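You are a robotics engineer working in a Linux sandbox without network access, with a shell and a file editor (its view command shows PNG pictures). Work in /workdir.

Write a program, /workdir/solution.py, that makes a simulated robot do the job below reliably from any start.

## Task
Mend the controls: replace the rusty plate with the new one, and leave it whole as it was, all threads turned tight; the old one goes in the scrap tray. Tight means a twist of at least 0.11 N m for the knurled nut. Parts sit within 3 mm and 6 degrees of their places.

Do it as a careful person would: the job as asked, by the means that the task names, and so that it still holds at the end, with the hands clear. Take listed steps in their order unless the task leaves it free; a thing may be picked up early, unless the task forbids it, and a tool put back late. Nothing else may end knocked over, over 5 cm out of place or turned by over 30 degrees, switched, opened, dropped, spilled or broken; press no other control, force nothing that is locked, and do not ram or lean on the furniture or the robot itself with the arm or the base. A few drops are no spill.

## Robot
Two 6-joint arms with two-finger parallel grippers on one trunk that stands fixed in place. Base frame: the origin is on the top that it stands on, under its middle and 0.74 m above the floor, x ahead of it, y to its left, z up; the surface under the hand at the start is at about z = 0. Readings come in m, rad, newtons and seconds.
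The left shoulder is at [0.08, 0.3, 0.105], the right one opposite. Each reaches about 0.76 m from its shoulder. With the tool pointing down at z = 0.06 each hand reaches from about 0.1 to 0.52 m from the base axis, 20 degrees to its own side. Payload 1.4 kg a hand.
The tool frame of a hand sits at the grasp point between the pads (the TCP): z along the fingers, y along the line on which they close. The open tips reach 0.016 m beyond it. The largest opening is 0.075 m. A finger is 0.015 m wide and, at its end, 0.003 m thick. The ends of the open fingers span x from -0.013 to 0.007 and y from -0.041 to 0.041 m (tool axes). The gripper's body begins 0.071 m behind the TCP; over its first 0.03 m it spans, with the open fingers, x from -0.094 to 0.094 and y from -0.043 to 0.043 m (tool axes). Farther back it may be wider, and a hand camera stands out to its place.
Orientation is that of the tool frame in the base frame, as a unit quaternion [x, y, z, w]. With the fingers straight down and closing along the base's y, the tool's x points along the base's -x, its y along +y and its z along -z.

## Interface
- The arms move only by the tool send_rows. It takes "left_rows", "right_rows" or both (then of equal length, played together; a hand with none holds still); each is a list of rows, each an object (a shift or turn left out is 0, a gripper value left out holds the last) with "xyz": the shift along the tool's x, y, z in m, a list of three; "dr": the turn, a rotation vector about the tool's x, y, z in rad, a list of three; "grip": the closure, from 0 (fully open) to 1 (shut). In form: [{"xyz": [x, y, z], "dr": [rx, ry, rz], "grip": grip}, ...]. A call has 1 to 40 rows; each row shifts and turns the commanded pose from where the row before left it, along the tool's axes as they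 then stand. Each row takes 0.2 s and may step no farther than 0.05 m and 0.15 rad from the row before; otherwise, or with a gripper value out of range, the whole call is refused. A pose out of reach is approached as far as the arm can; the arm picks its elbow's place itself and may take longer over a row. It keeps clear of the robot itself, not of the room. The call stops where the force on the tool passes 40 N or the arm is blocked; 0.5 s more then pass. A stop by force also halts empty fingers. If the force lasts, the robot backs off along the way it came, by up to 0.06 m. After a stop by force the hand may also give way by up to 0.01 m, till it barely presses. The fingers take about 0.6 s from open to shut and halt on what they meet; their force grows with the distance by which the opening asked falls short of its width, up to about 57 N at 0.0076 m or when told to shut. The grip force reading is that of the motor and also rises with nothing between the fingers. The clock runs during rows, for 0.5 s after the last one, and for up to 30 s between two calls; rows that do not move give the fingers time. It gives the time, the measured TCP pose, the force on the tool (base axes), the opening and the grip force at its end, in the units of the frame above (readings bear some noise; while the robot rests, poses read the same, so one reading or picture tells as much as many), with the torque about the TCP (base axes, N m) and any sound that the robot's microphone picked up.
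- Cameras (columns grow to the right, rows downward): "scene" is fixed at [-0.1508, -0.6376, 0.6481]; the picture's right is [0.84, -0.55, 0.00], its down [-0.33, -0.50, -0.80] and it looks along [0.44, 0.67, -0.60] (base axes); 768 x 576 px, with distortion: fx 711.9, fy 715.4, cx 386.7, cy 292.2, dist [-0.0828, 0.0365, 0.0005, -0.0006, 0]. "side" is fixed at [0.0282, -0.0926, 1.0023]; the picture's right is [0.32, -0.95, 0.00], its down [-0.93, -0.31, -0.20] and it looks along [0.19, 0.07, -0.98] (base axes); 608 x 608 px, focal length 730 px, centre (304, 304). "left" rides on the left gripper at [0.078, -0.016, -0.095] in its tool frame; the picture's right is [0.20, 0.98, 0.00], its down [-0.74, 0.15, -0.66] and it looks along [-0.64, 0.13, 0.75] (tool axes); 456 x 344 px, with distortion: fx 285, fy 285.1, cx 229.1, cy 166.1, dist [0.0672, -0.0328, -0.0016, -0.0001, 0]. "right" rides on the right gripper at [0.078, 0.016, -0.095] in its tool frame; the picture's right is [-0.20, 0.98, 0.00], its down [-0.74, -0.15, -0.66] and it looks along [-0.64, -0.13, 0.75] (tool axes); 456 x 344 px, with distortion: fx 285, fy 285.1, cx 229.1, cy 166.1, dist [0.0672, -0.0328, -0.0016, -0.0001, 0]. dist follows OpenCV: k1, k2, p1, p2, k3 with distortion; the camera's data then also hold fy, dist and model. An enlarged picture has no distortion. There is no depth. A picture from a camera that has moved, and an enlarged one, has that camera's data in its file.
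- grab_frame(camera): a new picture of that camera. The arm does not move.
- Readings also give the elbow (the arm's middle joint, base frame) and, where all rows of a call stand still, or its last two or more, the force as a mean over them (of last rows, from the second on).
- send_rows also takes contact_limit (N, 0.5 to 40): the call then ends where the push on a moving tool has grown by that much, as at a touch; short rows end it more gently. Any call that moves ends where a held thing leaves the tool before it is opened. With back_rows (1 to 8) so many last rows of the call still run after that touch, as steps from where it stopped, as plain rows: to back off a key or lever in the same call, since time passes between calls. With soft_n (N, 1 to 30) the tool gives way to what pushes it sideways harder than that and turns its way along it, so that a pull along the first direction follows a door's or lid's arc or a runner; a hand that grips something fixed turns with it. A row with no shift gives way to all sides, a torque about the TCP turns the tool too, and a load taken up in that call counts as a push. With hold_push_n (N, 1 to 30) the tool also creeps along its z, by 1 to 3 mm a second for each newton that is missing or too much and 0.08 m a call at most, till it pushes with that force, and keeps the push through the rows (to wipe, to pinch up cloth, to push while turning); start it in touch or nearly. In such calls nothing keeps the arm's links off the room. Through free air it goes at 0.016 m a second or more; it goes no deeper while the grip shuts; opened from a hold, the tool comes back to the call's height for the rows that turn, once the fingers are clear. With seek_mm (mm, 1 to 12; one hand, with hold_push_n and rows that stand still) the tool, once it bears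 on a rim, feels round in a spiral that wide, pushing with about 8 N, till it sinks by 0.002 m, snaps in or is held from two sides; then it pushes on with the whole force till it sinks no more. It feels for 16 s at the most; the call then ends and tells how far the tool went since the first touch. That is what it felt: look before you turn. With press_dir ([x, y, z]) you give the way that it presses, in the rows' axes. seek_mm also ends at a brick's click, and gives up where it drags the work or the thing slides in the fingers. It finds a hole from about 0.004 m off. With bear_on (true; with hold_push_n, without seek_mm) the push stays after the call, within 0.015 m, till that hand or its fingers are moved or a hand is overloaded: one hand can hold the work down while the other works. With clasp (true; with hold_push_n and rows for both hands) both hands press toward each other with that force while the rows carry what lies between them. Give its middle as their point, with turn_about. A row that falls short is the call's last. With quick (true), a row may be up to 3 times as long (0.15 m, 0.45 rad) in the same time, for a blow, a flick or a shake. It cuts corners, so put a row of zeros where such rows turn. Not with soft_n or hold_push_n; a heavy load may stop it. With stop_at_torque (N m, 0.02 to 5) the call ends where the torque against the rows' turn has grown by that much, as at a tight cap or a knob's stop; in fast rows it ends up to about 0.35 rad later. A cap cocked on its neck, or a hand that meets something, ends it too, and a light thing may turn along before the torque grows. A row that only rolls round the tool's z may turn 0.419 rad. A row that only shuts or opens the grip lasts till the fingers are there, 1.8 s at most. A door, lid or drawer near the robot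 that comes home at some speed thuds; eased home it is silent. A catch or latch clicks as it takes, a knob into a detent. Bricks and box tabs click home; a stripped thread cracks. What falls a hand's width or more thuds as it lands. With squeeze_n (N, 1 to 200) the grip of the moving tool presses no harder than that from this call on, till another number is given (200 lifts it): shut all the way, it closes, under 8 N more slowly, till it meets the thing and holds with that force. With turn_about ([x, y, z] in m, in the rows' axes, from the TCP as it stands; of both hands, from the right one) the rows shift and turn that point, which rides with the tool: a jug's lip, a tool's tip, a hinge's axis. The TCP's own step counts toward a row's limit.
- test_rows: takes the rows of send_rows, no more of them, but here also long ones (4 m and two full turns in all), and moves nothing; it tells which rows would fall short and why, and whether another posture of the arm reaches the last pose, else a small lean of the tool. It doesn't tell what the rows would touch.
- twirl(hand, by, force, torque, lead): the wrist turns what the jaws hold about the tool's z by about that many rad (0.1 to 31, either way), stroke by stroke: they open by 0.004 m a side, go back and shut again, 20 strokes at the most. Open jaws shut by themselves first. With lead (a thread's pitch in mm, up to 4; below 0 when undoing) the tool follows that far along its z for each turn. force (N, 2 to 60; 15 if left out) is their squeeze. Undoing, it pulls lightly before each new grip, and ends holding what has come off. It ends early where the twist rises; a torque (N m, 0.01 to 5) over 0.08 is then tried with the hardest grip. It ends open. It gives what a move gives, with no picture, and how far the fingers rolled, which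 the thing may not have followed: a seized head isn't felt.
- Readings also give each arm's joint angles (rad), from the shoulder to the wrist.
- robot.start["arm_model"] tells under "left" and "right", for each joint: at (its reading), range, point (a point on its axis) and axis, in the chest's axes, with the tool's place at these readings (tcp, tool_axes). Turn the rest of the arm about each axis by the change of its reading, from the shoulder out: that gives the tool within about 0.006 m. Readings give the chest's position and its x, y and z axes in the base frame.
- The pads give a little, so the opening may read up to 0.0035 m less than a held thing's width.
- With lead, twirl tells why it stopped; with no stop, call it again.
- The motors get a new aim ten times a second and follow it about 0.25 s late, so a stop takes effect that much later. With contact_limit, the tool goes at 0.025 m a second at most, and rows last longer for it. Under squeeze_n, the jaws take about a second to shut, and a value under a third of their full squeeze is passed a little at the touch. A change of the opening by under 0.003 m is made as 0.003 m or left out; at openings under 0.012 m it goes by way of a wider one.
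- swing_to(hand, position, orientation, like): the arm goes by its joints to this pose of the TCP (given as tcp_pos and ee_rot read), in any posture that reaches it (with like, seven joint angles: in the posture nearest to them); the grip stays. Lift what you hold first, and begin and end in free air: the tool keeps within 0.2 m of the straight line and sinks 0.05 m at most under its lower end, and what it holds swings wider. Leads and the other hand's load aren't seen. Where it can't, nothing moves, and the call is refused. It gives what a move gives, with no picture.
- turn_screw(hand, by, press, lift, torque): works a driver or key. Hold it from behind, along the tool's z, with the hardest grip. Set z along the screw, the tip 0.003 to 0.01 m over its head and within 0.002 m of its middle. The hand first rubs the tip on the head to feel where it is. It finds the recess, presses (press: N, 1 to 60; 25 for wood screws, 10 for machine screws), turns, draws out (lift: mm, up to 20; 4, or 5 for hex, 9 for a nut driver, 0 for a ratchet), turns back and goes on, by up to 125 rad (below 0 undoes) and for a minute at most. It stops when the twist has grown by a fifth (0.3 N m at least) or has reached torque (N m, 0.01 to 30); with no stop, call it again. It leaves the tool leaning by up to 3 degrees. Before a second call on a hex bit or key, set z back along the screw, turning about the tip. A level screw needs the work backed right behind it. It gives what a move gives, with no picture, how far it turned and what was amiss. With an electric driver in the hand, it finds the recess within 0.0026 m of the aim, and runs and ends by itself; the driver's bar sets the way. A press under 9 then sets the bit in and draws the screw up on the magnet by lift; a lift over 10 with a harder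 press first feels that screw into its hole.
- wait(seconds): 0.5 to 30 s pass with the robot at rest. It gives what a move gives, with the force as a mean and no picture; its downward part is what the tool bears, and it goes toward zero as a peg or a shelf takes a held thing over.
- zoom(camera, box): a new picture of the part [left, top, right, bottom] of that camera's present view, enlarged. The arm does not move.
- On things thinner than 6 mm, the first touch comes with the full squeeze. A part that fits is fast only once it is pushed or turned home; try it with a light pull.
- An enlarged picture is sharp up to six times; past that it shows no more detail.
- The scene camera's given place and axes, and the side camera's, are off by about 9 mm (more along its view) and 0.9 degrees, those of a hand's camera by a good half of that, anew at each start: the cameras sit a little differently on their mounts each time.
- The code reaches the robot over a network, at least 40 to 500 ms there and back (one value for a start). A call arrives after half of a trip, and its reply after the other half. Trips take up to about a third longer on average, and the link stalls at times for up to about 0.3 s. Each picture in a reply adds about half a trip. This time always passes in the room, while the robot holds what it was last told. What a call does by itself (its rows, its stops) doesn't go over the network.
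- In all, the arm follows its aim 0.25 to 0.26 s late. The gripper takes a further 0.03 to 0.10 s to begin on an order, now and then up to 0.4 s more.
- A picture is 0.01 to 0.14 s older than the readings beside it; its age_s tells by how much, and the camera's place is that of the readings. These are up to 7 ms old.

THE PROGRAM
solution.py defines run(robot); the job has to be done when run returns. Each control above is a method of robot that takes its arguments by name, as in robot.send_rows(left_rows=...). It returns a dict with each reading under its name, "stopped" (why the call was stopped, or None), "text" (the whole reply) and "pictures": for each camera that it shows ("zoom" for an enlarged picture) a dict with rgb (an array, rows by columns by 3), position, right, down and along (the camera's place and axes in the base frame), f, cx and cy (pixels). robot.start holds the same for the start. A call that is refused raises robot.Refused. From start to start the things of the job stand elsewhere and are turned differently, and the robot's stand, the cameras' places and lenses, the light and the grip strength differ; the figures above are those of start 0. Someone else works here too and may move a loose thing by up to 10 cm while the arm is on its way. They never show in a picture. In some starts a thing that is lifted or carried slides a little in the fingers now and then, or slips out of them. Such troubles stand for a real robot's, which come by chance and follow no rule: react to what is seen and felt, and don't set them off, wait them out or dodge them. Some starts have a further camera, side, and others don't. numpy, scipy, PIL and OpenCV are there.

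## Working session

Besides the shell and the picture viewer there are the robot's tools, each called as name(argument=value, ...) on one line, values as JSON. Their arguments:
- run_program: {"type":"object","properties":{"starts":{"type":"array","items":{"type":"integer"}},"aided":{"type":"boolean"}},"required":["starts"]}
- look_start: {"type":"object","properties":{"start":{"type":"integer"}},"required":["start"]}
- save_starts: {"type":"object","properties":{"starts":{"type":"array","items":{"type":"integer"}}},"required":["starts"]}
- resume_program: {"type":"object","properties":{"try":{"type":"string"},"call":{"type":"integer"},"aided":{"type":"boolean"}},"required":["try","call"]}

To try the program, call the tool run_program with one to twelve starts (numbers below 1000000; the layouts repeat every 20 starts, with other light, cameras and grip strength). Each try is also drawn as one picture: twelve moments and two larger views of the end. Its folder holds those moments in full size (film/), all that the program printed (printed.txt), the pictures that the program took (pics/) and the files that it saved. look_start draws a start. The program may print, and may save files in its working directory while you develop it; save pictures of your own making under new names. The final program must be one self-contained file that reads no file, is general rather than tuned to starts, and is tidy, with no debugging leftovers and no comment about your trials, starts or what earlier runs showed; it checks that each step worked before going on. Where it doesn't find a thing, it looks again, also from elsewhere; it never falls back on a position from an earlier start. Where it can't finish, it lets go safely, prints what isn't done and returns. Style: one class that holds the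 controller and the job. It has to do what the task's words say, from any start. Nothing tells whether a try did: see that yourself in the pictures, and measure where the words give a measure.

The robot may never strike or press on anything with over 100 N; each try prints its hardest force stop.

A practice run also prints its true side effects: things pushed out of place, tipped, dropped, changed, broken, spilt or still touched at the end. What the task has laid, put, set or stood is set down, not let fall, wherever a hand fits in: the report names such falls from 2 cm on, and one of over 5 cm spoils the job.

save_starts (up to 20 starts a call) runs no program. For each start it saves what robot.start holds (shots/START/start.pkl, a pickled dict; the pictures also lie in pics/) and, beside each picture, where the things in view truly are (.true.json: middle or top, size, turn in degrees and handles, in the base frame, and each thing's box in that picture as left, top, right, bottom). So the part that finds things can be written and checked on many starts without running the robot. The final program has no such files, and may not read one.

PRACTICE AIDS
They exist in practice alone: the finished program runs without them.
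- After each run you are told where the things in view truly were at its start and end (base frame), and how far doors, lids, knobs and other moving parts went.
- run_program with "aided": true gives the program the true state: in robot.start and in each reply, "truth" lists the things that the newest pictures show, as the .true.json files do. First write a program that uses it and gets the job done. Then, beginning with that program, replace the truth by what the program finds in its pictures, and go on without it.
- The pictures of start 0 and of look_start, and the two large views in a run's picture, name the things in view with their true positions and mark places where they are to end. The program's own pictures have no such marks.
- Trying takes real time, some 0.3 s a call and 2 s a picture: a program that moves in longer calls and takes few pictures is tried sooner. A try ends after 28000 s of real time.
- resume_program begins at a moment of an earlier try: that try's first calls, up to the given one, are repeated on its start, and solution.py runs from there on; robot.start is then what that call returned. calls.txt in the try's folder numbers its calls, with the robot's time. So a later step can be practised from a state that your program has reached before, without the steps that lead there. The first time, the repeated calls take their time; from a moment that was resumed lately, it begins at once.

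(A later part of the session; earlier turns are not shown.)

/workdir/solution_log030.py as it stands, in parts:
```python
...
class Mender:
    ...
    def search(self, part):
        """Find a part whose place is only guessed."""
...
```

View /workdir/t.png

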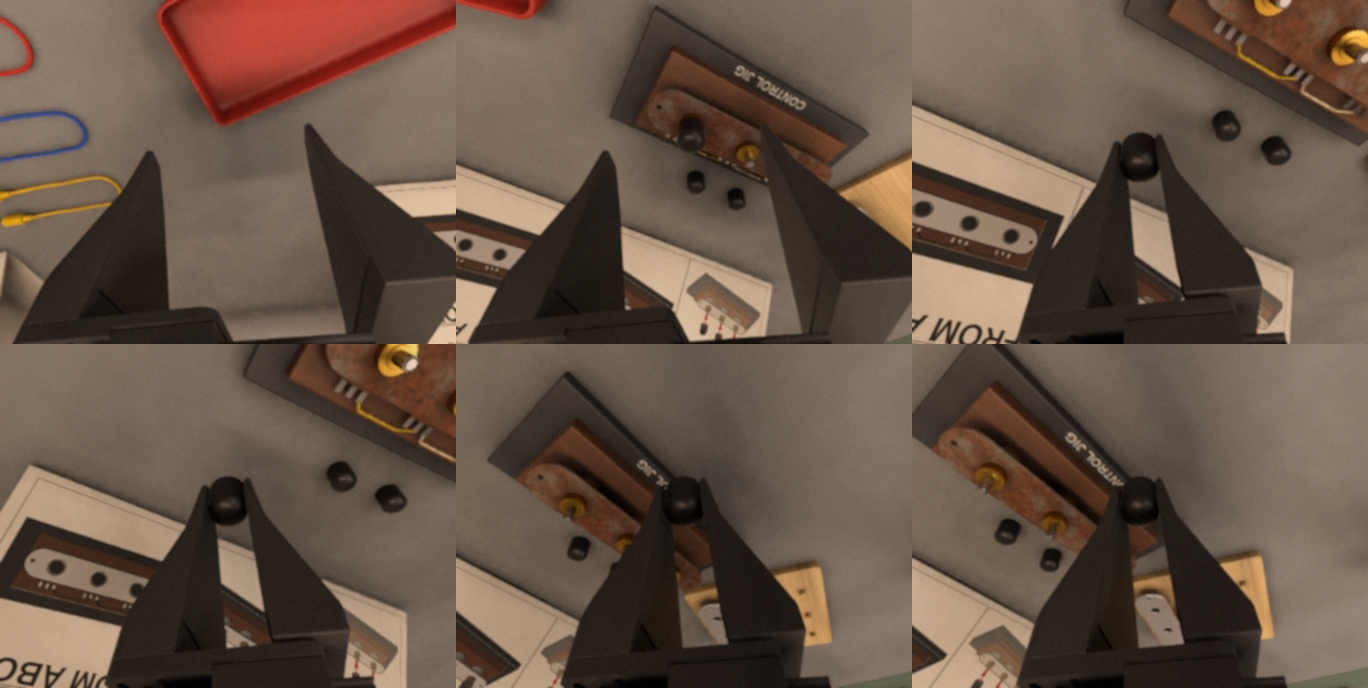

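```bash
cd /workdir && cat > wh.py <<'E'
import dev,cv2,numpy as np,glob,sys,warnings
warnings.simplefilter('ignore')
np.set_printoptions(precision=2,suppress=True,linewidth=200)
def white(rgb):
    c=rgb.astype(np.float32);l=c.mean(2);g=(np.ptp(c,axis=2)<0.22*l)&(l>70)&(l<190);return np.median(c[g],0)
def table_colour(colour):
    pixels=colour[::4,::4].reshape(-1,3).astype(np.float32)+1
    pixels=pixels[pixels.mean(1)>0.5*np.percentile(pixels.mean(1),70)]
    white=np.median(pixels,0)
    for _ in range(4):
        ratio=np.log(pixels/white)
        odd=np.ptp(ratio,axis=1)+np.abs(ratio.mean(1))/5
        white=np.median(pixels[odd<=np.median(odd)],0)
    return white
out=[]
for d in sorted(glob.glob('runs/0[23]*_start*')):
    for h in('right','left'):
        fs=sorted(glob.glob(f'{d}/pics/*_{h}.png'));fs=[f for f in fs if '000_' not in f]
        if not fs or int(fs[0].split('/')[-1][:3])>12: continue
        im=cv2.imread(fs[0])[...,::-1];a,b=white(im),table_colour(im);r=b/a
        out.append((np.ptp(r),abs(r.mean()-1),d[5:],h,a,b))
print(len(out))
for o in sorted(out,key=lambda o:-o[0])[:6]+sorted(out,key=lambda o:-o[1])[:6]: print('%.3f %.3f'%o[:2],*o[2:])
B=np.array([o[5] for o in out]);print('level',B.mean(1).min(),B.mean(1).max(),'cast',np.sort(np.ptp(B,axis=1)/B.mean(1))[-12:])
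E
python3 wh.py; grep -n "white" geo.py core.py job.py
```

```text
90
0.228 0.080 030_start25 right [107.  97.  99.] [126. 108.  94.]
0.018 0.017 026_start5 right [116. 116. 114.] [117. 118. 117.]
0.018 0.017 027_start5 right [116. 116. 114.] [117. 118. 117.]
0.011 0.040 030_start29 left [145. 152. 153.] [150. 158. 160.]
0.011 0.048 022_start0 right [124. 119. 113.] [130. 124. 119.]
0.011 0.048 027_start0 right [124. 119. 113.] [130. 124. 119.]
0.228 0.080 030_start25 right [107.  97.  99.] [126. 108.  94.]
0.010 0.050 030_start26 right [128. 118. 112.] [135. 124. 117.]
0.011 0.048 022_start0 right [124. 119. 113.] [130. 124. 119.]
0.011 0.048 027_start0 right [124. 119. 113.] [130. 124. 119.]
0.009 0.048 030_start24 right [164. 154. 145.] [171. 162. 152.]
0.006 0.046 023_start8 right [128. 122. 117.] [134. 128. 122.]
level 100.0 161.66667 cast [0.12 0.13 0.13 0.14 0.14 0.15 0.15 0.15 0.16 0.17 0.17 0.29]
geo.py:216:def make_view(picture, white=None):
geo.py:228:    if white is None:
geo.py:231:        white = np.median(colour[grey], 0) if grey.sum() > 200 else np.full(3, 128, np.float32)
geo.py:232:    red, green, blue = np.moveaxis(colour / white, 2, 0)
geo.py:242:    return SimpleNamespace(rgb=rgb, colour=colour, focal=focal, centre=centre, white=white, channels=channels,
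core.py:22:        self.white = dict.fromkeys(SIDE)
core.py:236:        view = make_view(picture, self.white[hand])
core.py:237:        if point is None and self.white[hand] is None:
core.py:238:            self.white[hand] = view.white
```

```bash
cd /workdir && grep -n "STEP fit_nut" runs/030_start31/log.txt | cut -c1-60; awk '/STEP fit_nut/{f=1} /STEP retighten/{f=0} f' runs/030_start31/log.txt | grep -v "settled\|fit jig" | cut -c1-150 | head -120
```

```text
142:[303] STEP fit_nut nut0 L t 484 tcp [-0.2  0.1 82.5] lea
175:[361] STEP fit_nut nut1 L t 600 tcp [-0.6 50.1 87.3] lea
222:[448] STEP fit_nut nut2 L t 759 tcp [ 0.8  2.5 88.9] lea
[303] STEP fit_nut nut0 L t 484 tcp [-0.2  0.1 82.5] lean [ 1.7 -0.8] yaw -90.2 F [-1.8, 2.2, -2.7] Tz -0.05 w 52.5 0.1
   [306] fit nut share 0.94 n 76 at [-77.66  50.48   0.34]
   [309] fit nut share 0.90 n 94 at [-78.04  50.47   0.33]
[309] taking L t 490 tcp [-77.9  51.1  16.1] lean [-0. -0.] yaw -55.4 F [0.6, -1.5, 3.4] Tz -0.05 w 30.4 0.0
[310] took L t 491 tcp [-78.7  50.8  16.2] lean [-0.3 -0.1] yaw -55.3 F [-3.2, 3.6, 0.5] Tz 0.0 w 14.7 31.3
   [314] fit held share 0.99 n 69 at [-0.57 49.72 72.78]
[321] down 63 [0. 0.] foot 60.5 L t 500 tcp [-0.7 48.  76. ] lean [-0.6  0.6] yaw -44.0 F [-2.0, 2.4, -1.2] Tz -0.01 w 14.7 31.7
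[327] down 51 [0. 0.] foot 48.8 L t 505 tcp [-0.1 48.2 64.4] lean [-0.9  0.5] yaw -43.8 F [1.1, -1.8, 1.3] Tz 0.0 w 14.7 31.9
[328] started L t 509 tcp [ 1.6 46.7 63.7] lean [-0.2 -0.3] yaw -151.7 F [0.9, -2.1, 1.2] Tz 0.02 w 14.7 32.0
[330] rolled L t 516 tcp [-0.9 45.4 64.1] lean [-0.4 -1. ] yaw -152.1 F [2.6, -3.3, 3.6] Tz 0.05 w 14.7 32.6
[332] rolled L t 524 tcp [-1.  44.6 62.8] lean [-0.3 -1. ] yaw -151.9 F [-0.9, 1.5, 0.7] Tz 0.05 w 14.9 32.2
[334] rolled L t 531 tcp [-1.4 44.6 62.8] lean [-0.6 -0.7] yaw -152.6 F [2.6, -3.7, 3.8] Tz 0.05 w 14.9 33.0
[336] rolled L t 538 tcp [ 0.1 46.2 63.4] lean [-0.6 -0.7] yaw -152.3 F [4.1, -5.9, 1.0] Tz 0.03 w 14.7 31.8
[338] rolled L t 546 tcp [-0.1 46.  62.5] lean [-0.6 -0.6] yaw -152.0 F [-0.4, -0.2, -0.4] Tz 0.05 w 14.7 35.7
[340] rolled L t 553 tcp [-0.4 45.6 62.5] lean [-0.4 -0.8] yaw -152.2 F [2.4, -3.0, 1.1] Tz 0.06 w 14.7 32.0
[343] rolled L t 562 tcp [-0.7 45.5 61.6] lean [-0.6 -0.3] yaw -151.8 F [-0.3, -0.1, 0.3] Tz 0.07 w 14.9 32.8
[345] rolled L t 569 tcp [-0.3 45.7 60.5] lean [-0.2 -0.7] yaw -151.7 F [3.5, -5.1, 2.3] Tz 0.07 w 14.7 32.8
[347] rolled L t 576 tcp [-0.3 45.7 61. ] lean [-0.4 -0.5] yaw -152.2 F [3.4, -2.4, 1.2] Tz 0.05 w 14.5 36.1
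[350] rolled L t 585 tcp [ 1.7 46.6 60.4] lean [ 0.4 -0.8] yaw -150.7 F [0.8, -1.0, 1.3] Tz 0.28 w 14.9 33.2
[354] tightened [0.15 0.08 0.19] L t 592 tcp [-0.1 47.4 60.5] lean [ 0.1 -0.5] yaw -70.1 F [6.0, -4.9, 1.1] Tz 0.24 w 14.5 54.3
[358] tightened [0.14 0.27 0.3 ] L t 598 tcp [-0.1 47.1 60.7] lean [ 0.1 -0.5] yaw -69.6 F [3.7, -4.8, 1.5] Tz 0.35 w 14.5 54.1
[361] STEP fit_nut nut1 L t 600 tcp [-0.6 50.1 87.3] lean [-0.1 -0.6] yaw -70.7 F [0.0, 0.6, -1.7] Tz -0.02 w 30.4 0.1
   [364] fit nut share 0.91 n 75 at [-80.97   6.38   0.09]
   [367] fit nut share 0.00 n 0 at [-79.4    4.43   0.09]
[367] taking L t 605 tcp [-81.1   6.1  16. ] lean [-0.  -0.2] yaw -61.1 F [0.4, -1.9, 0.7] Tz 0.07 w 30.4 0.0
[368] took L t 607 tcp [-81.3   5.8  15.9] lean [-0.  -0.2] yaw -61.1 F [0.1, -1.4, 2.0] Tz -0.01 w 0.0 0.5
[369] AGAIN fit_nut 0 L t 608 tcp [-79.4   6.8  16.3] lean [0.4 0.1] yaw -61.1 F [0.3, 0.9, 1.0] Tz 0.03 w 29.8 0.0
   [374] fit nut share 0.88 n 92 at [-102.14   46.91   -0.42]
   [376] fit nut share 0.91 n 93 at [-101.76   45.9     0.65]
   [378] fit nut share 0.60 n 61 at [-104.03   44.43    3.92]
   [381] fit nut share 0.27 n 22 at [-101.35   47.09    5.63]
[381] AGAIN fit_nut 1 L t 623 tcp [-104.4   55.5   52.3] lean [  1.  -39.5] yaw -88.7 F [0.7, -0.9, 2.7] Tz 0.03 w 30.0 0.0
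   [386] fit nut share 0.90 n 94 at [-103.07   47.65    0.48]
   [388] fit nut share 0.88 n 89 at [-101.82   46.11    0.82]
   [390] fit nut share 0.91 n 93 at [-102.4    45.72   -0.06]
   [393] fit nut share 0.94 n 75 at [-102.83   45.84   -0.16]
   [395] fit nut share 0.92 n 96 at [-102.87   45.69   -0.08]
[396] taking L t 641 tcp [-102.7   46.5   15.8] lean [ 0.1 -0.2] yaw -61.4 F [-1.7, 3.9, 0.3] Tz 0.01 w 29.8 0.0
[397] took L t 643 tcp [-103.5   45.9   15.9] lean [-0.  -0.2] yaw -61.2 F [0.4, -1.6, 1.1] Tz 0.01 w 14.7 36.1
   [401] fit held share 1.00 n 71 at [-3.24  0.7  74.9 ]
[406] down 63 [0. 0.] foot 59.0 L t 650 tcp [-0.6  0.4 74.7] lean [-0.7  0.7] yaw -49.6 F [0.9, -0.4, 1.7] Tz 0.0 w 14.7 36.2
[412] down 51 [0. 0.] foot 51.6 L t 655 tcp [ 1.6 -0.4 67.3] lean [-0.3  0.7] yaw -49.5 F [-1.9, 2.6, 1.0] Tz 0.04 w 14.7 35.1
[413] circled foot 49.1 L t 662 tcp [-0.4 -0.5 64.8] lean [-1.2  1.1] yaw -50.0 F [4.1, -3.2, 2.9] Tz -0.05 w 14.7 35.2
[414] started L t 666 tcp [ 1.5 -1.7 64.3] lean [-0.1 -0.3] yaw -158.1 F [1.4, -3.1, 4.3] Tz 0.06 w 14.7 34.6
[416] rolled L t 674 tcp [-0.4 -2.6 61.9] lean [-0.3 -0.3] yaw -158.4 F [-1.6, 2.5, 0.5] Tz 0.02 w 14.9 33.1
[418] rolled L t 681 tcp [ 0.4 -2.1 61.7] lean [-0.4 -0.2] yaw -158.3 F [1.4, -3.5, 1.6] Tz 0.1 w 14.9 32.5
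[420] rolled L t 688 tcp [ 0.6 -1.9 61. ] lean [-0.5 -0.1] yaw -157.8 F [2.9, -4.9, 1.0] Tz 0.12 w 14.7 32.5
[422] rolled L t 696 tcp [ 0.2 -2.  60.8] lean [-0.4 -0.2] yaw -158.0 F [2.3, -4.5, 2.2] Tz 0.09 w 14.7 32.5
[425] rolled L t 704 tcp [-0.7 -2.4 61.2] lean [-0.5 -1. ] yaw -157.7 F [3.1, -4.4, 1.6] Tz 0.05 w 14.7 32.2
[428] rolled L t 713 tcp [-2.5 -3.3 61.3] lean [-0.5 -0.6] yaw -157.7 F [2.1, -3.1, 0.9] Tz 0.08 w 14.9 32.5
[430] rolled L t 720 tcp [ 0.8 -1.7 60.9] lean [ 0.2 -0.5] yaw -157.6 F [3.7, -5.2, 0.1] Tz 0.06 w 14.7 32.5
[432] rolled L t 728 tcp [-0.3 -2.3 60.7] lean [ 0.  -0.7] yaw -157.4 F [-0.4, 1.2, -0.2] Tz 0.07 w 14.7 35.7
[434] rolled L t 735 tcp [-0.1 -2.3 61. ] lean [ 0.5 -0.7] yaw -157.7 F [3.1, -4.2, 2.0] Tz 0.09 w 14.7 32.3
[436] rolled L t 743 tcp [ 1.9 -1.3 61.3] lean [ 0.7 -0.7] yaw -156.4 F [4.2, -4.6, 2.4] Tz 0.27 w 14.7 31.6
[440] tightened [0.21 0.3  0.22] L t 750 tcp [-0.9 -0.1 61.4] lean [ 0.4 -0.4] yaw -75.5 F [2.5, -2.3, 2.4] Tz 0.3 w 14.5 54.1
[445] tightened [0.12 0.32 0.16] L t 756 tcp [ 0.6 -1.7 61.3] lean [-0.2 -1.3] yaw -75.6 F [2.0, -4.8, 2.3] Tz 0.23 w 14.5 54.3
[448] STEP fit_nut nut2 L t 759 tcp [ 0.8  2.5 88.9] lean [-0.2 -0.6] yaw -76.7 F [1.3, -0.7, -1.3] Tz -0.02 w 30.4 0.0
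   [452] fit nut share 0.93 n 75 at [-75.1  -46.99   0.7 ]
   [455] fit nut share 0.95 n 100 at [-75.7  -47.04   0.52]
[455] taking R t 771 tcp [-76.3 -47.4  16.2] lean [-0.  0.] yaw 66.7 F [0.8, 1.3, 1.2] Tz -0.01 w 30.0 0.0
[456] took R t 772 tcp [-75.4 -47.5  16.2] lean [ 0.1 -0.3] yaw 67.0 F [-0.1, -1.7, 0.8] Tz 0.02 w 14.9 33.3
   [464] fit held share 0.97 n 70 at [  0.26 -46.89  73.49]
[471] down 63 [0. 0.] foot 58.2 R t 786 tcp [ -0.3 -47.6  73.5] lean [-0.6 -1. ] yaw 55.0 F [3.0, 3.8, 1.3] Tz 0.04 w 14.7 33.0
[474] down 51 [0. 0.] foot 48.4 R t 788 tcp [ -0.4 -49.   63.7] lean [-0.7 -1.3] yaw 54.9 F [0.8, 1.0, 2.5] Tz 0.02 w 14.7 32.8
[475] started R t 792 tcp [ -0.3 -45.7  62.4] lean [-0.1  0.2] yaw -53.3 F [3.1, 2.0, 4.8] Tz 0.11 w 14.7 33.1
[478] rolled R t 800 tcp [  0.3 -47.2  61.9] lean [ 0.6 -0.1] yaw -52.8 F [4.3, 2.8, 2.8] Tz 0.06 w 14.7 36.2
[481] rolled R t 808 tcp [  2.3 -49.1  61.8] lean [0.5 0. ] yaw -53.2 F [2.2, 2.1, 2.1] Tz 0.09 w 14.7 32.3
[483] rolled R t 816 tcp [  1.6 -47.9  61.5] lean [0.4 0.2] yaw -53.1 F [4.4, 5.8, 0.2] Tz 0.07 w 14.9 32.4
[485] rolled R t 823 tcp [  2.  -48.2  60.5] lean [ 0.2 -0.2] yaw -53.3 F [3.5, 5.5, 0.7] Tz 0.08 w 14.7 32.9
[488] rolled R t 831 tcp [  1.8 -48.4  60.1] lean [ 0.2 -0.7] yaw -53.0 F [-1.0, -1.4, -0.1] Tz 0.05 w 14.7 32.5
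[490] rolled R t 839 tcp [  1.  -48.   59.7] lean [ 0.6 -0.5] yaw -53.0 F [3.8, 3.1, -0.2] Tz 0.06 w 14.7 31.9
[492] rolled R t 846 tcp [  1.1 -48.   59.6] lean [ 0.3 -0.5] yaw -52.8 F [2.9, 2.3, 0.8] Tz 0.07 w 14.7 32.3
[494] rolled R t 853 tcp [  2.4 -49.1  59.2] lean [ 0.4 -0.5] yaw -53.1 F [-1.1, -1.2, 0.3] Tz 0.07 w 14.9 32.8
[496] rolled R t 861 tcp [  2.1 -49.1  59.3] lean [ 0.4 -0.3] yaw -52.7 F [-0.6, -0.6, 0.4] Tz 0.1 w 14.7 32.3
[499] rolled R t 869 tcp [ -0.5 -46.   59.5] lean [0.3 0.4] yaw -52.0 F [4.3, 4.8, 0.9] Tz 0.19 w 14.9 33.9
[503] tightened [0.38 0.13 0.24] R t 876 tcp [  0.5 -48.1  59.7] lean [ 0.6 -0.5] yaw 29.6 F [1.9, 2.4, -0.1] Tz 0.31 w 14.7 53.8
[507] tightened [0.34 0.16 0.25] R t 882 tcp [  1.4 -47.7  60.5] lean [ 0.6 -0.1] yaw 29.3 F [5.0, 4.4, 2.9] Tz 0.32 w 14.7 53.3
```

```bash
cd /workdir && awk '/STEP scrap/{f=1} /STEP fit_plate/{f=0} f' runs/030_start29/log.txt | grep -v "settled\|fit jig" | cut -c1-150 | head -40; echo; awk '/STEP fit_knob/{f=1} f' runs/030_start22/log.txt | grep -v "settled\|fit jig" | cut -c1-150 | head -70
```

```text
[232] STEP scrap rust1 L t 418 tcp [-75.2  48.8  43.4] lean [-1.1  2.6] yaw -54.4 F [-0.5, 1.1, -1.6] Tz 0.0 w 29.9 0.0
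   [237] fit tray share 0.91 n 164 at [ -23.77 -297.59   -0.46]
[244] took R t 439 tcp [ 1.3  0.  50.1] lean [-0.  -0.2] yaw 90.1 F [-1.4, -2.8, -0.9] Tz -0.05 w 34.9 33.8
[245] TROUBLE slipped R t 442 tcp [ 0.6  0.3 79.8] lean [-0.3 -0.6] yaw 90.5 F [-0.5, -1.9, 0.2] Tz 0.01 w 0.0 39.8
[245] AGAIN scrap 0 R t 442 tcp [ 0.6  0.3 79.8] lean [-0.3 -0.6] yaw 90.5 F [-0.5, -1.9, 0.2] Tz 0.01 w 0.0 39.8
   [249] fit rusty plate share 0.87 n 171 at [ 2.53 -0.94 40.42]
   [252] fit rusty plate share 0.75 n 156 at [ 1.23  3.33 39.33]
   [256] fit rusty plate share 0.85 n 208 at [ 0.77  0.34 42.47]
[257] taking R t 454 tcp [ 0.2  1.3 52.7] lean [-0.7 -1.1] yaw 90.5 F [-1.0, -0.4, -0.3] Tz -0.03 w 52.6 0.1
[258] took R t 455 tcp [ 1.1  1.1 52.8] lean [-0.6 -1.4] yaw 90.6 F [-2.5, -3.8, -0.1] Tz -0.03 w 33.5 35.3
   [261] fit tray share 1.00 n 116 at [ -26.38 -297.69   -1.08]
   [262] fit held share 0.88 n 167 at [ -23.78 -299.54   85.9 ]
[265] setting down R t 464 tcp [ -27.1 -293.3   21.1] lean [-3.7  1.1] yaw 91.7 F [-1.6, 1.4, 5.8] Tz -0.01 w 33.5 35.6
[270] AGAIN scrap 1 R t 469 tcp [ -27.4 -294.1   47.1] lean [-4.5  0.8] yaw 91.6 F [-0.1, 0.1, -2.4] Tz 0.02 w 52.6 0.0
   [274] fit rusty plate share 0.98 n 172 at [ -23.52 -296.28    3.33]

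[559] STEP fit_knob knob0 L t 1116 tcp [  0.2 -47.1  86.3] lean [-0.5 -0. ] yaw -79.4 F [-3.5, 6.0, -2.9] Tz -0.01 w 30.5 0.1
   [562] fit knob share 0.74 n 78 at [79.44 48.49  0.57]
   [566] fit knob share 0.68 n 95 at [79.66 48.71  0.32]
[571] taking L t 1131 tcp [80.2 48.4 17.6] lean [ 0.2 -0.2] yaw -77.2 F [-1.9, 1.5, -0.4] Tz 0.04 w 38.5 0.1
[572] took L t 1133 tcp [80.  48.1 18.1] lean [ 0.4 -0.2] yaw -77.2 F [0.8, -1.1, 0.0] Tz -0.01 w 18.0 43.2
   [576] fit held share 0.77 n 74 at [ 3.47 47.84 73.11]
[582] down 63 [0. 0.] foot 59.9 L t 1144 tcp [-1.3 48.  78. ] lean [ 0.5 -0.4] yaw -40.7 F [1.2, 0.1, 0.9] Tz -0.01 w 18.0 42.8
[584] heard: snap L t 1147 tcp [-0.9 48.7 69.2] lean [ 1.2 -0.9] yaw -40.6 F [-0.9, 1.2, 10.6] Tz 0.04 w 18.0 42.8
[584] pushed 51.2 True L t 1147 tcp [-0.9 48.7 69.2] lean [ 1.2 -0.9] yaw -40.6 F [-0.9, 1.2, 10.6] Tz 0.04 w 18.0 42.8
   [589] fit knob share 0.73 n 117 at [-0.96 48.46 53.7 ]
[589] height on post [-0.97  0.43  1.7 ] L t 1152 tcp [-2.6 49.5 97.3] lean [ 1.1 -0.9] yaw -40.9 F [4.0, -3.0, 0.0] Tz 0.0 w 38.0 0.0
[589] STEP fit_knob knob1 L t 1152 tcp [-2.6 49.5 97.3] lean [ 1.1 -0.9] yaw -40.9 F [4.0, -3.0, 0.0] Tz 0.0 w 38.0 0.0
   [592] fit knob share 0.00 n 0 at [63.38 -4.41  0.71]
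[592] AGAIN fit_knob 0 L t 1156 tcp [79.5  2.2 53.9] lean [ 0.5 -0. ] yaw -82.5 F [-0.5, -0.1, 1.0] Tz -0.01 w 38.0 0.0
   [597] fit knob share 0.88 n 99 at [133.18 -15.71   1.92]
   [599] fit knob share 0.74 n 98 at [133.68 -16.8    1.65]
   [601] fit knob share 0.79 n 104 at [134.01 -16.54   1.79]
   [604] fit knob share 0.75 n 79 at [134.45 -17.35   0.64]
   [607] fit knob share 0.65 n 92 at [134.14 -16.66   0.66]
[612] taking L t 1187 tcp [135.  -15.9  17.7] lean [0.3 0.1] yaw -80.3 F [7.7, -6.6, 0.1] Tz 0.09 w 27.0 0.1
[613] took L t 1188 tcp [135.  -15.9  18.7] lean [0.4 0.1] yaw -80.4 F [2.5, -2.6, -0.4] Tz 0.01 w 17.7 43.2
   [617] fit held share 0.94 n 88 at [ 0.53  1.8  71.61]
[622] down 63 [0. 0.] foot 62.5 L t 1198 tcp [ 0.4 -0.1 80.1] lean [ 1.2 -1.5] yaw -47.0 F [1.0, 0.3, 1.0] Tz 0.0 w 17.7 42.1
[623] circled foot 60.2 L t 1206 tcp [-0.5  1.4 77.8] lean [ 0.5 -1. ] yaw -47.1 F [2.5, -1.7, 1.0] Tz 0.0 w 17.7 42.8
[625] heard: snap L t 1210 tcp [-0.2  1.3 68.4] lean [ 1.3 -1.7] yaw -47.1 F [3.2, -3.8, 12.1] Tz 0.0 w 17.7 42.5
[625] pushed 50.8 True L t 1210 tcp [-0.2  1.3 68.4] lean [ 1.3 -1.7] yaw -47.1 F [3.2, -3.8, 12.1] Tz 0.0 w 17.7 42.5
   [630] fit knob share 0.74 n 119 at [-0.82  0.62 53.59]
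[630] height on post [-0.84  0.59  1.59] L t 1214 tcp [-0.3  0.6 96.1] lean [ 1.  -1.3] yaw -47.1 F [0.1, 0.0, -0.5] Tz 0.0 w 37.7 0.1
[630] STEP fit_knob knob2 L t 1214 tcp [-0.3  0.6 96.1] lean [ 1.  -1.3] yaw -47.1 F [0.1, 0.0, -0.5] Tz 0.0 w 37.7 0.1
   [633] fit knob share 0.72 n 76 at [ 79.87 -47.58   0.61]
   [636] fit knob share 0.76 n 107 at [ 79.12 -47.7    0.09]
[641] taking L t 1228 tcp [ 78.8 -47.8  17.2] lean [-0.1  0.1] yaw -65.9 F [0.8, -0.9, -0.3] Tz -0.02 w 37.7 0.2
[642] took L t 1229 tcp [ 78.4 -47.9  18.7] lean [-0.3 -0.2] yaw -66.0 F [-1.3, 1.2, 1.0] Tz -0.06 w 18.0 42.8
   [646] fit held share 0.93 n 89 at [  1.85 -46.77  76.63]
[652] down 63 [0. 0.] foot 63.1 L t 1241 tcp [  0.2 -47.7  80.1] lean [ 1.4 -1.8] yaw -52.2 F [3.1, -3.4, 4.1] Tz 0.01 w 18.0 42.1
[653] circled foot 60.3 L t 1249 tcp [ -0.7 -46.4  77.2] lean [ 0.9 -1.1] yaw -52.3 F [1.8, -3.6, 0.9] Tz -0.02 w 18.0 42.4
[655] heard: snap L t 1252 tcp [ -1.6 -46.9  68.5] lean [ 2.  -2.3] yaw -52.5 F [3.0, -2.2, 10.3] Tz 0.02 w 18.0 42.7
[655] pushed 51.5 True L t 1252 tcp [ -1.6 -46.9  68.5] lean [ 2.  -2.3] yaw -52.5 F [3.0, -2.2, 10.3] Tz 0.02 w 18.0 42.7
   [660] fit knob share 0.83 n 133 at [ -0.54 -47.36  53.15]
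[660] height on post [-0.56  0.63  1.15] L t 1256 tcp [ -1.2 -46.5  96.4] lean [ 1.6 -1.8] yaw -52.3 F [-0.8, 1.7, -2.2] Tz -0.02 w 38.0 0.1
```

```bash
cd /workdir && awk '/STEP fit_nut nut1/{f=1} /STEP fit_knob/{f=0} f' runs/030_start27/log.txt | grep -v "settled\|fit jig" | cut -c1-150 | head -80
```

```text
[360] STEP fit_nut nut1 R t 642 tcp [-2.2 46.7 87.9] lean [ 0.3 -0.6] yaw 24.3 F [0.7, -0.6, -2.1] Tz -0.04 w 29.7 0.1
   [363] fit nut share 0.90 n 74 at [-79.83  -2.4    0.37]
   [366] fit nut share 0.89 n 93 at [-78.72  -3.03   0.29]
[366] taking R t 648 tcp [-79.7  -2.1  16.5] lean [ 0.1 -0.1] yaw 58.1 F [-0.4, 0.2, 0.9] Tz -0.04 w 29.7 0.1
[367] took R t 650 tcp [-80.   -2.   16.3] lean [0.  0.1] yaw 58.0 F [0.4, 1.7, 2.7] Tz 0.01 w 14.7 29.6
   [371] fit held share 1.00 n 75 at [-3.51  0.08 82.16]
[376] down 63 [0. 0.] foot 59.6 R t 659 tcp [ 1.2 -0.2 75.3] lean [-0.4 -0.3] yaw 45.5 F [0.7, 0.6, 0.7] Tz 0.03 w 14.7 29.6
[380] down 51 [0. 0.] foot 52.1 R t 662 tcp [ 0.4  0.5 67.8] lean [-0.4 -0.4] yaw 45.6 F [3.2, 4.6, 4.2] Tz 0.02 w 14.7 29.6
[381] circled foot 49.0 R t 670 tcp [-0.9  0.5 64.8] lean [-0.6 -0.2] yaw 45.3 F [0.0, -0.7, 0.4] Tz -0.02 w 14.7 29.6
[382] started R t 674 tcp [-1.   1.6 64.2] lean [0.2 0.5] yaw -63.1 F [2.7, 2.6, 3.7] Tz -0.02 w 14.7 29.9
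[385] rolled R t 683 tcp [-0.9  2.2 63.9] lean [-0.   0.6] yaw -61.8 F [4.7, 4.7, 3.1] Tz 0.08 w 14.7 35.1
[389] tightened [0.13 0.11 0.13] R t 690 tcp [-0.8  0.1 61. ] lean [-0.1  0.1] yaw 18.3 F [2.1, 3.9, -0.4] Tz 0.11 w 14.7 50.4
[393] tightened [0.1  0.08 0.11] R t 696 tcp [-1.1  0.3 61.2] lean [-0.3  0.1] yaw 18.1 F [4.2, 5.0, 1.9] Tz 0.09 w 14.7 49.6
[395] rolled R t 703 tcp [-1.5  2.3 63.2] lean [0.  0.4] yaw -62.2 F [4.6, 3.2, 3.8] Tz 0.11 w 14.7 36.0
[399] tightened [0.11 0.08 0.04] R t 710 tcp [-0.7  0.6 61.3] lean [-0.1 -0.2] yaw 18.1 F [1.9, 2.7, 0.8] Tz 0.02 w 14.7 49.8
[403] tightened [0.1  0.12 0.12] R t 717 tcp [-0.7  0.2 61. ] lean [-0. -0.] yaw 18.3 F [3.1, 3.3, 0.9] Tz 0.1 w 14.7 50.6
[405] rolled R t 723 tcp [-0.8  1.6 62.9] lean [-0.3 -0.1] yaw -62.0 F [1.9, 2.1, 1.5] Tz 0.08 w 14.7 35.4
[409] tightened [0.13 0.05 0.08] R t 730 tcp [-0.7  0.5 61. ] lean [-0.2 -0.2] yaw 18.2 F [2.3, 1.4, 0.5] Tz 0.06 w 14.7 50.1
[413] tightened [0.1  0.15 0.1 ] R t 737 tcp [-1.1  0.4 61.7] lean [-0.1 -0.2] yaw 18.3 F [2.0, 2.6, -0.1] Tz 0.08 w 14.7 50.0
[415] rolled R t 743 tcp [-1.2  2.2 63. ] lean [-0.   0.3] yaw -62.0 F [2.8, 4.2, 1.0] Tz 0.1 w 14.7 35.8
[420] tightened [0.09 0.14 0.06] R t 751 tcp [-1.9  0.1 61.2] lean [-0.3 -0.2] yaw 18.2 F [1.8, 1.5, 1.3] Tz 0.04 w 14.7 50.1
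[424] tightened [0.07 0.11 0.1 ] R t 757 tcp [-2.2 -0.2 61. ] lean [-0.2 -0.3] yaw 18.2 F [1.2, 2.5, 0.5] Tz 0.08 w 14.7 50.0
[426] rolled R t 764 tcp [-0.7  1.3 62.7] lean [ 0.2 -0. ] yaw -61.9 F [2.4, 1.8, 2.1] Tz 0.11 w 14.7 35.0
[430] tightened [0.08 0.07 0.09] R t 771 tcp [-0.9  0.4 61.1] lean [-0.2 -0.5] yaw 18.3 F [1.8, 1.8, 0.9] Tz 0.07 w 14.7 49.7
[434] tightened [0.09 0.08 0.12] R t 777 tcp [-1.5  0.8 61. ] lean [ 0.1 -0.2] yaw 18.3 F [4.9, 4.7, 0.6] Tz 0.1 w 14.7 49.6
[436] rolled R t 784 tcp [-0.8  1.7 61.6] lean [-0.3 -0.1] yaw -62.0 F [-1.9, -0.5, -0.1] Tz 0.05 w 14.7 35.5
[438] rolled R t 791 tcp [-1.6  2.4 61.5] lean [0.  0.2] yaw -61.1 F [-0.9, -1.6, -0.5] Tz 0.2 w 14.7 35.5
[442] tightened [0.28 0.26 0.26] R t 799 tcp [-1.   0.4 61.2] lean [ 0.  -0.2] yaw 20.2 F [-0.9, -0.3, -0.7] Tz 0.27 w 14.7 49.6
[446] tightened [0.42 0.16 0.3 ] R t 805 tcp [-0.7 -0.  61.1] lean [ 0.  -0.2] yaw 20.5 F [4.1, 2.8, 0.9] Tz 0.32 w 14.7 50.3
[449] STEP fit_nut nut2 R t 808 tcp [-0.5 -0.2 89.6] lean [ 0.2 -0.3] yaw 18.7 F [-1.2, -0.8, -2.3] Tz -0.04 w 29.7 0.2
   [452] fit nut share 0.93 n 75 at [-77.87 -48.97  -0.03]
   [455] fit nut share 0.91 n 96 at [-78.33 -49.05   0.07]
[455] taking R t 814 tcp [-78.6 -49.2  16. ] lean [ 0.2 -0.1] yaw 51.3 F [0.5, 0.0, 3.1] Tz -0.02 w 29.7 0.0
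[456] took R t 816 tcp [-79.1 -48.9  16. ] lean [-0.2  0.3] yaw 51.5 F [0.2, -0.6, 1.7] Tz -0.04 w 14.7 29.4
   [460] fit held share 1.00 n 74 at [ -2.29 -48.01  84.18]
[464] down 63 [0. 0.] foot 58.8 R t 824 tcp [  0.5 -48.   74.7] lean [-0.4 -0.3] yaw 38.8 F [1.4, 0.7, 1.3] Tz 0.0 w 14.7 29.6
[468] down 51 [0. 0.] foot 47.8 R t 827 tcp [ -0.5 -48.5  63.7] lean [-0.5 -0.3] yaw 38.8 F [-0.3, -0.2, 2.5] Tz 0.01 w 14.7 29.1
[469] started R t 832 tcp [ -0.6 -46.3  63.3] lean [-0.1  0.4] yaw -69.3 F [2.2, 2.1, 5.4] Tz 0.05 w 14.7 29.9
[471] rolled R t 840 tcp [ -0.9 -45.7  62. ] lean [-0.1  0.3] yaw -69.4 F [1.9, 2.2, 1.4] Tz 0.07 w 14.7 36.1
[475] rolled R t 849 tcp [ -0.9 -46.4  63.7] lean [0.  0.5] yaw -69.2 F [-2.9, -1.7, 0.0] Tz 0.08 w 15.0 35.0
[478] rolled R t 858 tcp [ -0.7 -46.3  62.8] lean [0.1 0.2] yaw -69.2 F [-0.9, -1.4, 0.3] Tz 0.08 w 15.0 34.7
[480] rolled R t 865 tcp [ -0.8 -46.4  61.8] lean [-0.1  0.1] yaw -68.9 F [2.4, 2.2, -0.1] Tz 0.08 w 14.7 34.9
[483] rolled R t 874 tcp [ -0.5 -46.6  62.4] lean [-0.3 -0. ] yaw -68.8 F [1.9, 1.2, 0.2] Tz 0.08 w 14.7 35.7
[485] rolled R t 881 tcp [ -0.6 -46.9  61.4] lean [-0. -0.] yaw -68.5 F [-2.1, -1.6, 0.5] Tz 0.12 w 14.7 34.7
[487] rolled R t 889 tcp [ -0.7 -46.7  60. ] lean [-0.1  0. ] yaw -68.9 F [2.4, 2.0, -0.1] Tz 0.05 w 15.0 34.9
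[490] rolled R t 897 tcp [ -0.5 -47.2  61.6] lean [0.  0.1] yaw -68.9 F [1.7, 1.8, 1.3] Tz 0.08 w 14.7 35.4
[492] rolled R t 905 tcp [ -0.6 -46.2  60.7] lean [-0.2  0.5] yaw -68.8 F [1.3, 3.1, -0.9] Tz 0.07 w 14.7 35.5
[494] rolled R t 912 tcp [ -0.3 -47.3  60.8] lean [0.3 0.6] yaw -67.4 F [2.6, 0.5, 2.1] Tz 0.32 w 14.7 37.0
[499] tightened [0.36 0.13 0.29] R t 921 tcp [  0.1 -48.1  60.7] lean [ 0.2 -0.2] yaw 12.9 F [2.7, 2.0, 0.5] Tz 0.37 w 14.7 50.1
[503] tightened [0.29 0.06 0.26] R t 927 tcp [ -0.4 -47.8  61.2] lean [ 0.2 -0.5] yaw 13.3 F [2.4, 1.1, 1.0] Tz 0.34 w 14.7 50.3
[506] STEP retighten all R t 930 tcp [ -1.1 -47.4  90. ] lean [ 0.1 -0.5] yaw 11.5 F [0.1, -0.1, -1.8] Tz -0.01 w 29.7 0.1
[519] tightened [0.11 0.18 0.13] R t 945 tcp [ -1.2 -49.1  60.8] lean [ 0.  -0.4] yaw 12.2 F [3.2, 2.6, 1.1] Tz 0.21 w 14.7 49.8
[525] tightened [0.23 0.12 0.28] R t 953 tcp [ -0.8 -48.5  60.8] lean [-0.3 -0.2] yaw 13.4 F [-2.0, -3.3, -0.1] Tz 0.36 w 14.7 49.6
[540] tightened [0.32 0.1  0.13] R t 969 tcp [-1.3 -1.3 59.9] lean [ 0.  -0.3] yaw 19.0 F [1.3, 1.7, 1.0] Tz 0.15 w 14.7 50.2
[544] tightened [0.36 0.19 0.26] R t 976 tcp [-1.2 -1.3 60.2] lean [ 0.2 -0.6] yaw 19.8 F [2.9, 0.0, 12.3] Tz 0.28 w 14.7 49.5
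[558] tightened [0.12 0.26 0.32] R t 991 tcp [-0.6 46.2 60.8] lean [-0.1 -0. ] yaw 25.5 F [2.0, 0.8, 0.3] Tz 0.4 w 14.4 50.1
[562] tightened [0.12 0.26 0.16] R t 998 tcp [-0.6 46.3 60.4] lean [ 0.1 -0.6] yaw 24.9 F [3.0, 1.7, 3.2] Tz 0.23 w 14.4 49.4
[565] AGAIN retighten 0 R t 1000 tcp [-3.5 45.2 86.8] lean [-0.9 -1.3] yaw 24.1 F [-2.9, -4.0, -1.9] Tz -0.03 w 30.6 0.1
[579] tightened [0.11 0.27 0.17] R t 1016 tcp [ -0.6 -47.8  60.6] lean [-0.1  0.1] yaw 12.6 F [3.6, 1.6, 2.1] Tz 0.25 w 14.4 50.2
[583] tightened [0.18 0.22 0.17] R t 1022 tcp [ -1.4 -48.   60.8] lean [-0.   0.1] yaw 12.7 F [2.0, 1.1, 0.6] Tz 0.25 w 14.4 50.2
[597] tightened [0.22 0.22 0.34] R t 1038 tcp [-0.3 -0.8 60.5] lean [-0.1 -0.3] yaw 20.3 F [1.2, -0.4, 1.7] Tz 0.35 w 14.4 49.5
[601] tightened [0.18 0.32 0.36] R t 1045 tcp [-1.2 -1.4 60.5] lean [-0.2 -0.2] yaw 19.8 F [3.4, 3.6, 1.3] Tz 0.38 w 14.4 50.2
[620] tightened [0.16 0.3  0.2 ] R t 1065 tcp [ 1.9 48.3 61.1] lean [0.3 0.1] yaw 24.3 F [-0.5, -2.0, 0.4] Tz 0.28 w 14.4 49.8
[625] tightened [0.16 0.24 0.2 ] R t 1072 tcp [ 0.5 47.9 61.5] lean [ 0.3 -0.2] yaw 25.1 F [-1.8, -3.7, 0.4] Tz 0.28 w 14.4 50.3
```

```bash
cd /workdir && cat > tw.py <<'E'
import re,glob,sys,numpy as np
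for f in sorted(glob.glob(f'runs/{sys.argv[1]}_start*/log.txt')):
    out=[];rolled=[];step=''
    for l in open(f):
        if 'STEP' in l or 'AGAIN retighten' in l:
            step=l.split()[2];out.append('|' if step!='retighten' else '\n      R:')
        m=re.search(r'tightened \[(.*?)\].*Tz (\S+) w \S+ (\S+)',l)
        if m:
            v=np.array(m[1].split(),float);fr=float(m[2])-v[-1];out.append('%d'%(100*v.mean())+('(%d)'%round(100*fr) if out[-1][-1] in '|:' else ''));g=m[3]
    s=' '.join(out).strip('| ')
    if s: print(f[9:16],g,s)
E
python3 tw.py 030
```

```text
start20 56.6 17(6) 21 | 23(8) 25 | 25(7) 21 
      R: 26(7) 15 23 24 25 21
start21 59.7 35(6) 30 | 34(7) 26 | 20(6) 28 
      R: 22(6) 28 26 27 25 23
start22 55.4 31(6) 21 | 22(5) 27 | 25(5) 26 
      R: 20(7) 22 27 22 24 23
start23 53.7 23(6) 21 | 24(6) 22 | 26(5) 26 
      R: 21(6) 23 24 25 26 22
start24 58.1 20(7) 23 | 25(7) 30 | 16(7) 26 
      R: 29(7) 20 27 26 23 28
start26 58.2 26(6) 28 | 2(5) 27 25 | 30(7) 27 
      R: 23(6) 28 27 29 23 26
start27 50.3 25(7) 18 | 12(-2) 9 7 11 8 11 9 9 8 9 26 29 | 26(8) 20 
      R: 13(8) 21 18 27 23 18 
      R: 18(8) 19 26 28 21 20
start28 59.5 -3(5) 30 31 | 24(7) 26 | 25(7) 25 
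      R: 27(5) 28 26 23 13 21 
      R: 33(5) 26 26 25 25 28
start29 60.2 4(6) 25 23 | 27(5) 29 | 16(6) 24 
      R: 28(6) 28 30 24 32 37
start31 54.0 13(5) 23 | 24(8) 20 | 25(7) 25 
      R: 21(7) 20 17 13 22 26 
      R: 20(5) 27 22 27 19 23
```

```bash
cd /workdir && ls runs/030_start31/pics | grep png | awk -F_ '$1>=366 && $1<=392' | tr '\n' ' '; grep -n "zoom\|grab" runs/030_start31/calls.txt | awk -F'[: ]' '$2>=360 && $2<=392' | tr '\n' ';'
```

```text
361:361 599.7 s grab_frame;364:364 602.6 s zoom;367:367 604.8 s zoom;373:373 611.0 s grab_frame;374:374 611.1 s zoom;376:376 613.5 s zoom;378:378 617.2 s zoom;381:381 623.1 s zoom;385:385 627.6 s grab_frame;386:386 627.7 s zoom;388:388 630.1 s zoom;390:390 634.0 s zoom;
```

```bash
cd /workdir && ls runs/030_start31/pics | wc -l; ls runs/030_start31/pics | tail -5; python3 - <<'E'
import re
n=0
for l in open('/workdir/runs/030_start31/calls.txt'):
    p=l.split()
    if len(p)>3 and p[3] in('zoom','grab_frame'):
        n+=1
        if 360<=int(p[0])<=392: print(p[0],n,end='; ')
E
```

```text
286
797_left.png
822_left.json
822_left.png
823_zoom.json
823_zoom.png
361 69; 364 70; 367 71; 373 72; 374 73; 376 74; 378 75; 381 76; 385 77; 386 78; 388 79; 390 80; 
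```

```bash
cd /workdir && python3 - <<'E'
import glob,cv2,numpy as np
fs=[f for f in sorted(glob.glob('runs/030_start31/pics/*.png')) if '000_' not in f]
sel=fs[69:77];print(sel)
ims=[cv2.resize(cv2.imread(f),(456,344)) for f in sel]
cv2.imwrite('t.png',np.vstack([np.hstack(ims[:4]),np.hstack(ims[4:8])]))
E
```

```text
['runs/030_start31/pics/411_zoom.png', 'runs/030_start31/pics/414_zoom.png', 'runs/030_start31/pics/420_left.png', 'runs/030_start31/pics/421_zoom.png', 'runs/030_start31/pics/423_zoom.png', 'runs/030_start31/pics/425_zoom.png', 'runs/030_start31/pics/429_zoom.png', 'runs/030_start31/pics/433_left.png']
```

View /workdir/t.png

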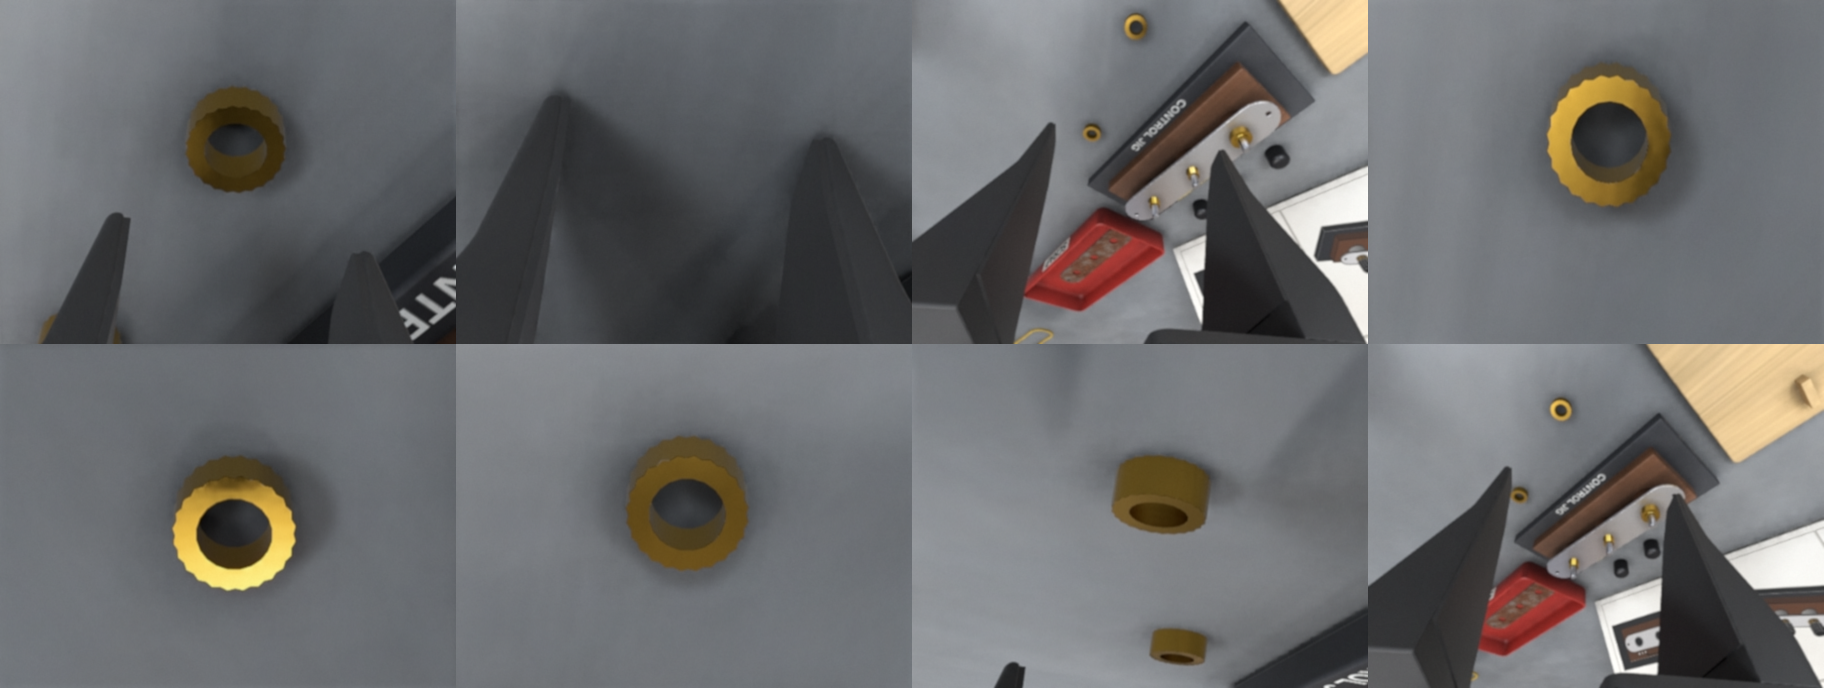

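```bash
cd /workdir && sed -n 1,40p shapefit.py; grep -c "FOUND.*\(knob\|nut\)" runs/02[0-9]_start*/log.txt | grep -v ":0"; grep -h "FOUND.*\(knob\|nut\)" runs/027_start5/log.txt | head -5
```

```text
import numpy as np, pickle, cv2, dev, glob
from scipy.spatial import cKDTree
ns=dev.load('geo.py','core.py','job.py');globals().update({k:v for k,v in ns.items() if not k.startswith('__')})
def shapefit(items,make,G,fixed=(),iters=6,reach=3,damp=1.0):
    """items: dicts with view, frame, spread, prior; make(G,item)->outlines; G in mm"""
    G=dict(G);keys=[k for k in G if k not in fixed]
    for it in range(iters):
        H=np.zeros((len(keys),)*2);b=np.zeros(len(keys));sh=[];rms=[]
        for d in items:
            v=d['view'];f=fit(v,d['frame'],make(G,d),d['spread'],(reach+2,reach,2),d.get('prior'),d.get('step',4));d['frame']=f.frame;d['found']=f;sh.append(f.share)
            if f.share<d.get('min',0.6): continue
            gr=make(G,d)(f.frame,d.get('step',4),True)
            E=[find_edges(v,c,project(v,P),n,reach) for c,P,n in gr];off=np.concatenate([e[0] for e in E]);w=np.concatenate([e[1] for e in E])/(1+(off/(reach/3))**2)
            P=np.concatenate([g[1] for g in gr]);n=np.concatenate([g[2] for g in gr]);u=project(v,P);rms.append(np.median(np.abs(off)))
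            pull=np.c_[n,-(n*P[:,:2]).sum(1)/P[:,2]]*v.focal/P[:,2:]@f.frame[:3,:3];J=np.c_[pull,np.cross(apply(inverse(f.frame),P),pull)]
            cols=[]
            for k in keys:
                g2=dict(G);g2[k]+=0.1;g=make(g2,d)(f.frame,0.7,True);U=project(v,np.concatenate([x[1] for x in g]));N=np.concatenate([x[2] for x in g])
                dist,i=cKDTree(U).query(u);c=((U[i]-u)*N[i]).sum(1)/0.1;w=w*(dist<2);cols.append(c)
            Jg=np.stack(cols,1);S=np.diag(1/np.square(d['spread']));e=twist(inverse(d['prior'])@f.frame) if d.get('prior') is not None else np.zeros(6)
            A=J.T@(w[:,None]*J)+S;B=J.T@(w[:,None]*Jg);H+=Jg.T@(w[:,None]*Jg)-B.T@np.linalg.solve(A,B);b+=Jg.T@(w*off)-B.T@np.linalg.solve(A,J.T@(w*off)-S@e)
        x=np.clip(np.linalg.solve(H+damp*np.eye(len(keys)),b),-1,1)
        for k,dx in zip(keys,x): G[k]+=dx
        if it in(0,iters-2,iters-1): print('share %.2f min %.2f med|r| %.2f'%(np.median(sh),min(sh),np.mean(rms)),{k:round(float(x),2) for k,x in G.items()})
    return G
def tool(r,h): return pose(r[h+'_tcp_pos'],Rotation.from_quat(r[h+'_ee_rot']).as_matrix())
def overlay(v,frame,outl,k=1.3,gamma=1):
    im=cv2.resize((255*(v.rgb/255.)**gamma).astype(np.uint8),None,fx=k,fy=k,interpolation=cv2.INTER_CUBIC)
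    if outl:
      for c,P,n in outl(frame,5,True):
        for u in project(v,P): cv2.circle(im,tuple(((u+.5)*k-.5).round().astype(int)),1,(0,255,0),-1)
    return im
def tile(ims,out='v/a.png',cols=3):
    h=max(i.shape[0] for i in ims);w=max(i.shape[1] for i in ims);rows=-(-len(ims)//cols)
    W=np.zeros((h*rows,w*cols,3),np.uint8)
    for k,i in enumerate(ims): W[k//cols*h:k//cols*h+i.shape[0],k%cols*w:k%cols*w+i.shape[1]]=i
    cv2.imwrite(out,W[...,::-1])
def looked(path):
    """rebuild the Mender and its view from a logged look"""
    d=pickle.load(open(path,'rb'));m=Mender.__new__(Mender);m.__dict__.update(d['st']);h=m.hand;p=dict(d['pic']);p['rgb']=cv2.imdecode(p['rgb'],1)
runs/027_start0/log.txt:11
runs/027_start19/log.txt:5
runs/027_start2/log.txt:4
runs/027_start5/log.txt:4
[292] FOUND after 258 calls knob [-187.  -16.    9.] tilt 90 yaw -44 | true ([-187.0, -21.0, 10.0], 90, -137.0)
[324] FOUND after 9 calls knob [73. 53. 10.] tilt 0 yaw -3 | true ([73.0, 56.0, 9.0], 0, 131.0)
[470] FOUND after 9 calls nut [-56.   5.   3.] tilt 0 yaw -3 | true ([-55.0, 4.0, 3.0], 180, 101.0)
[542] FOUND after 9 calls nut [-81.  65.   3.] tilt 0 yaw -3 | true ([-81.0, 64.0, 3.0], 0, 20.0)
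```

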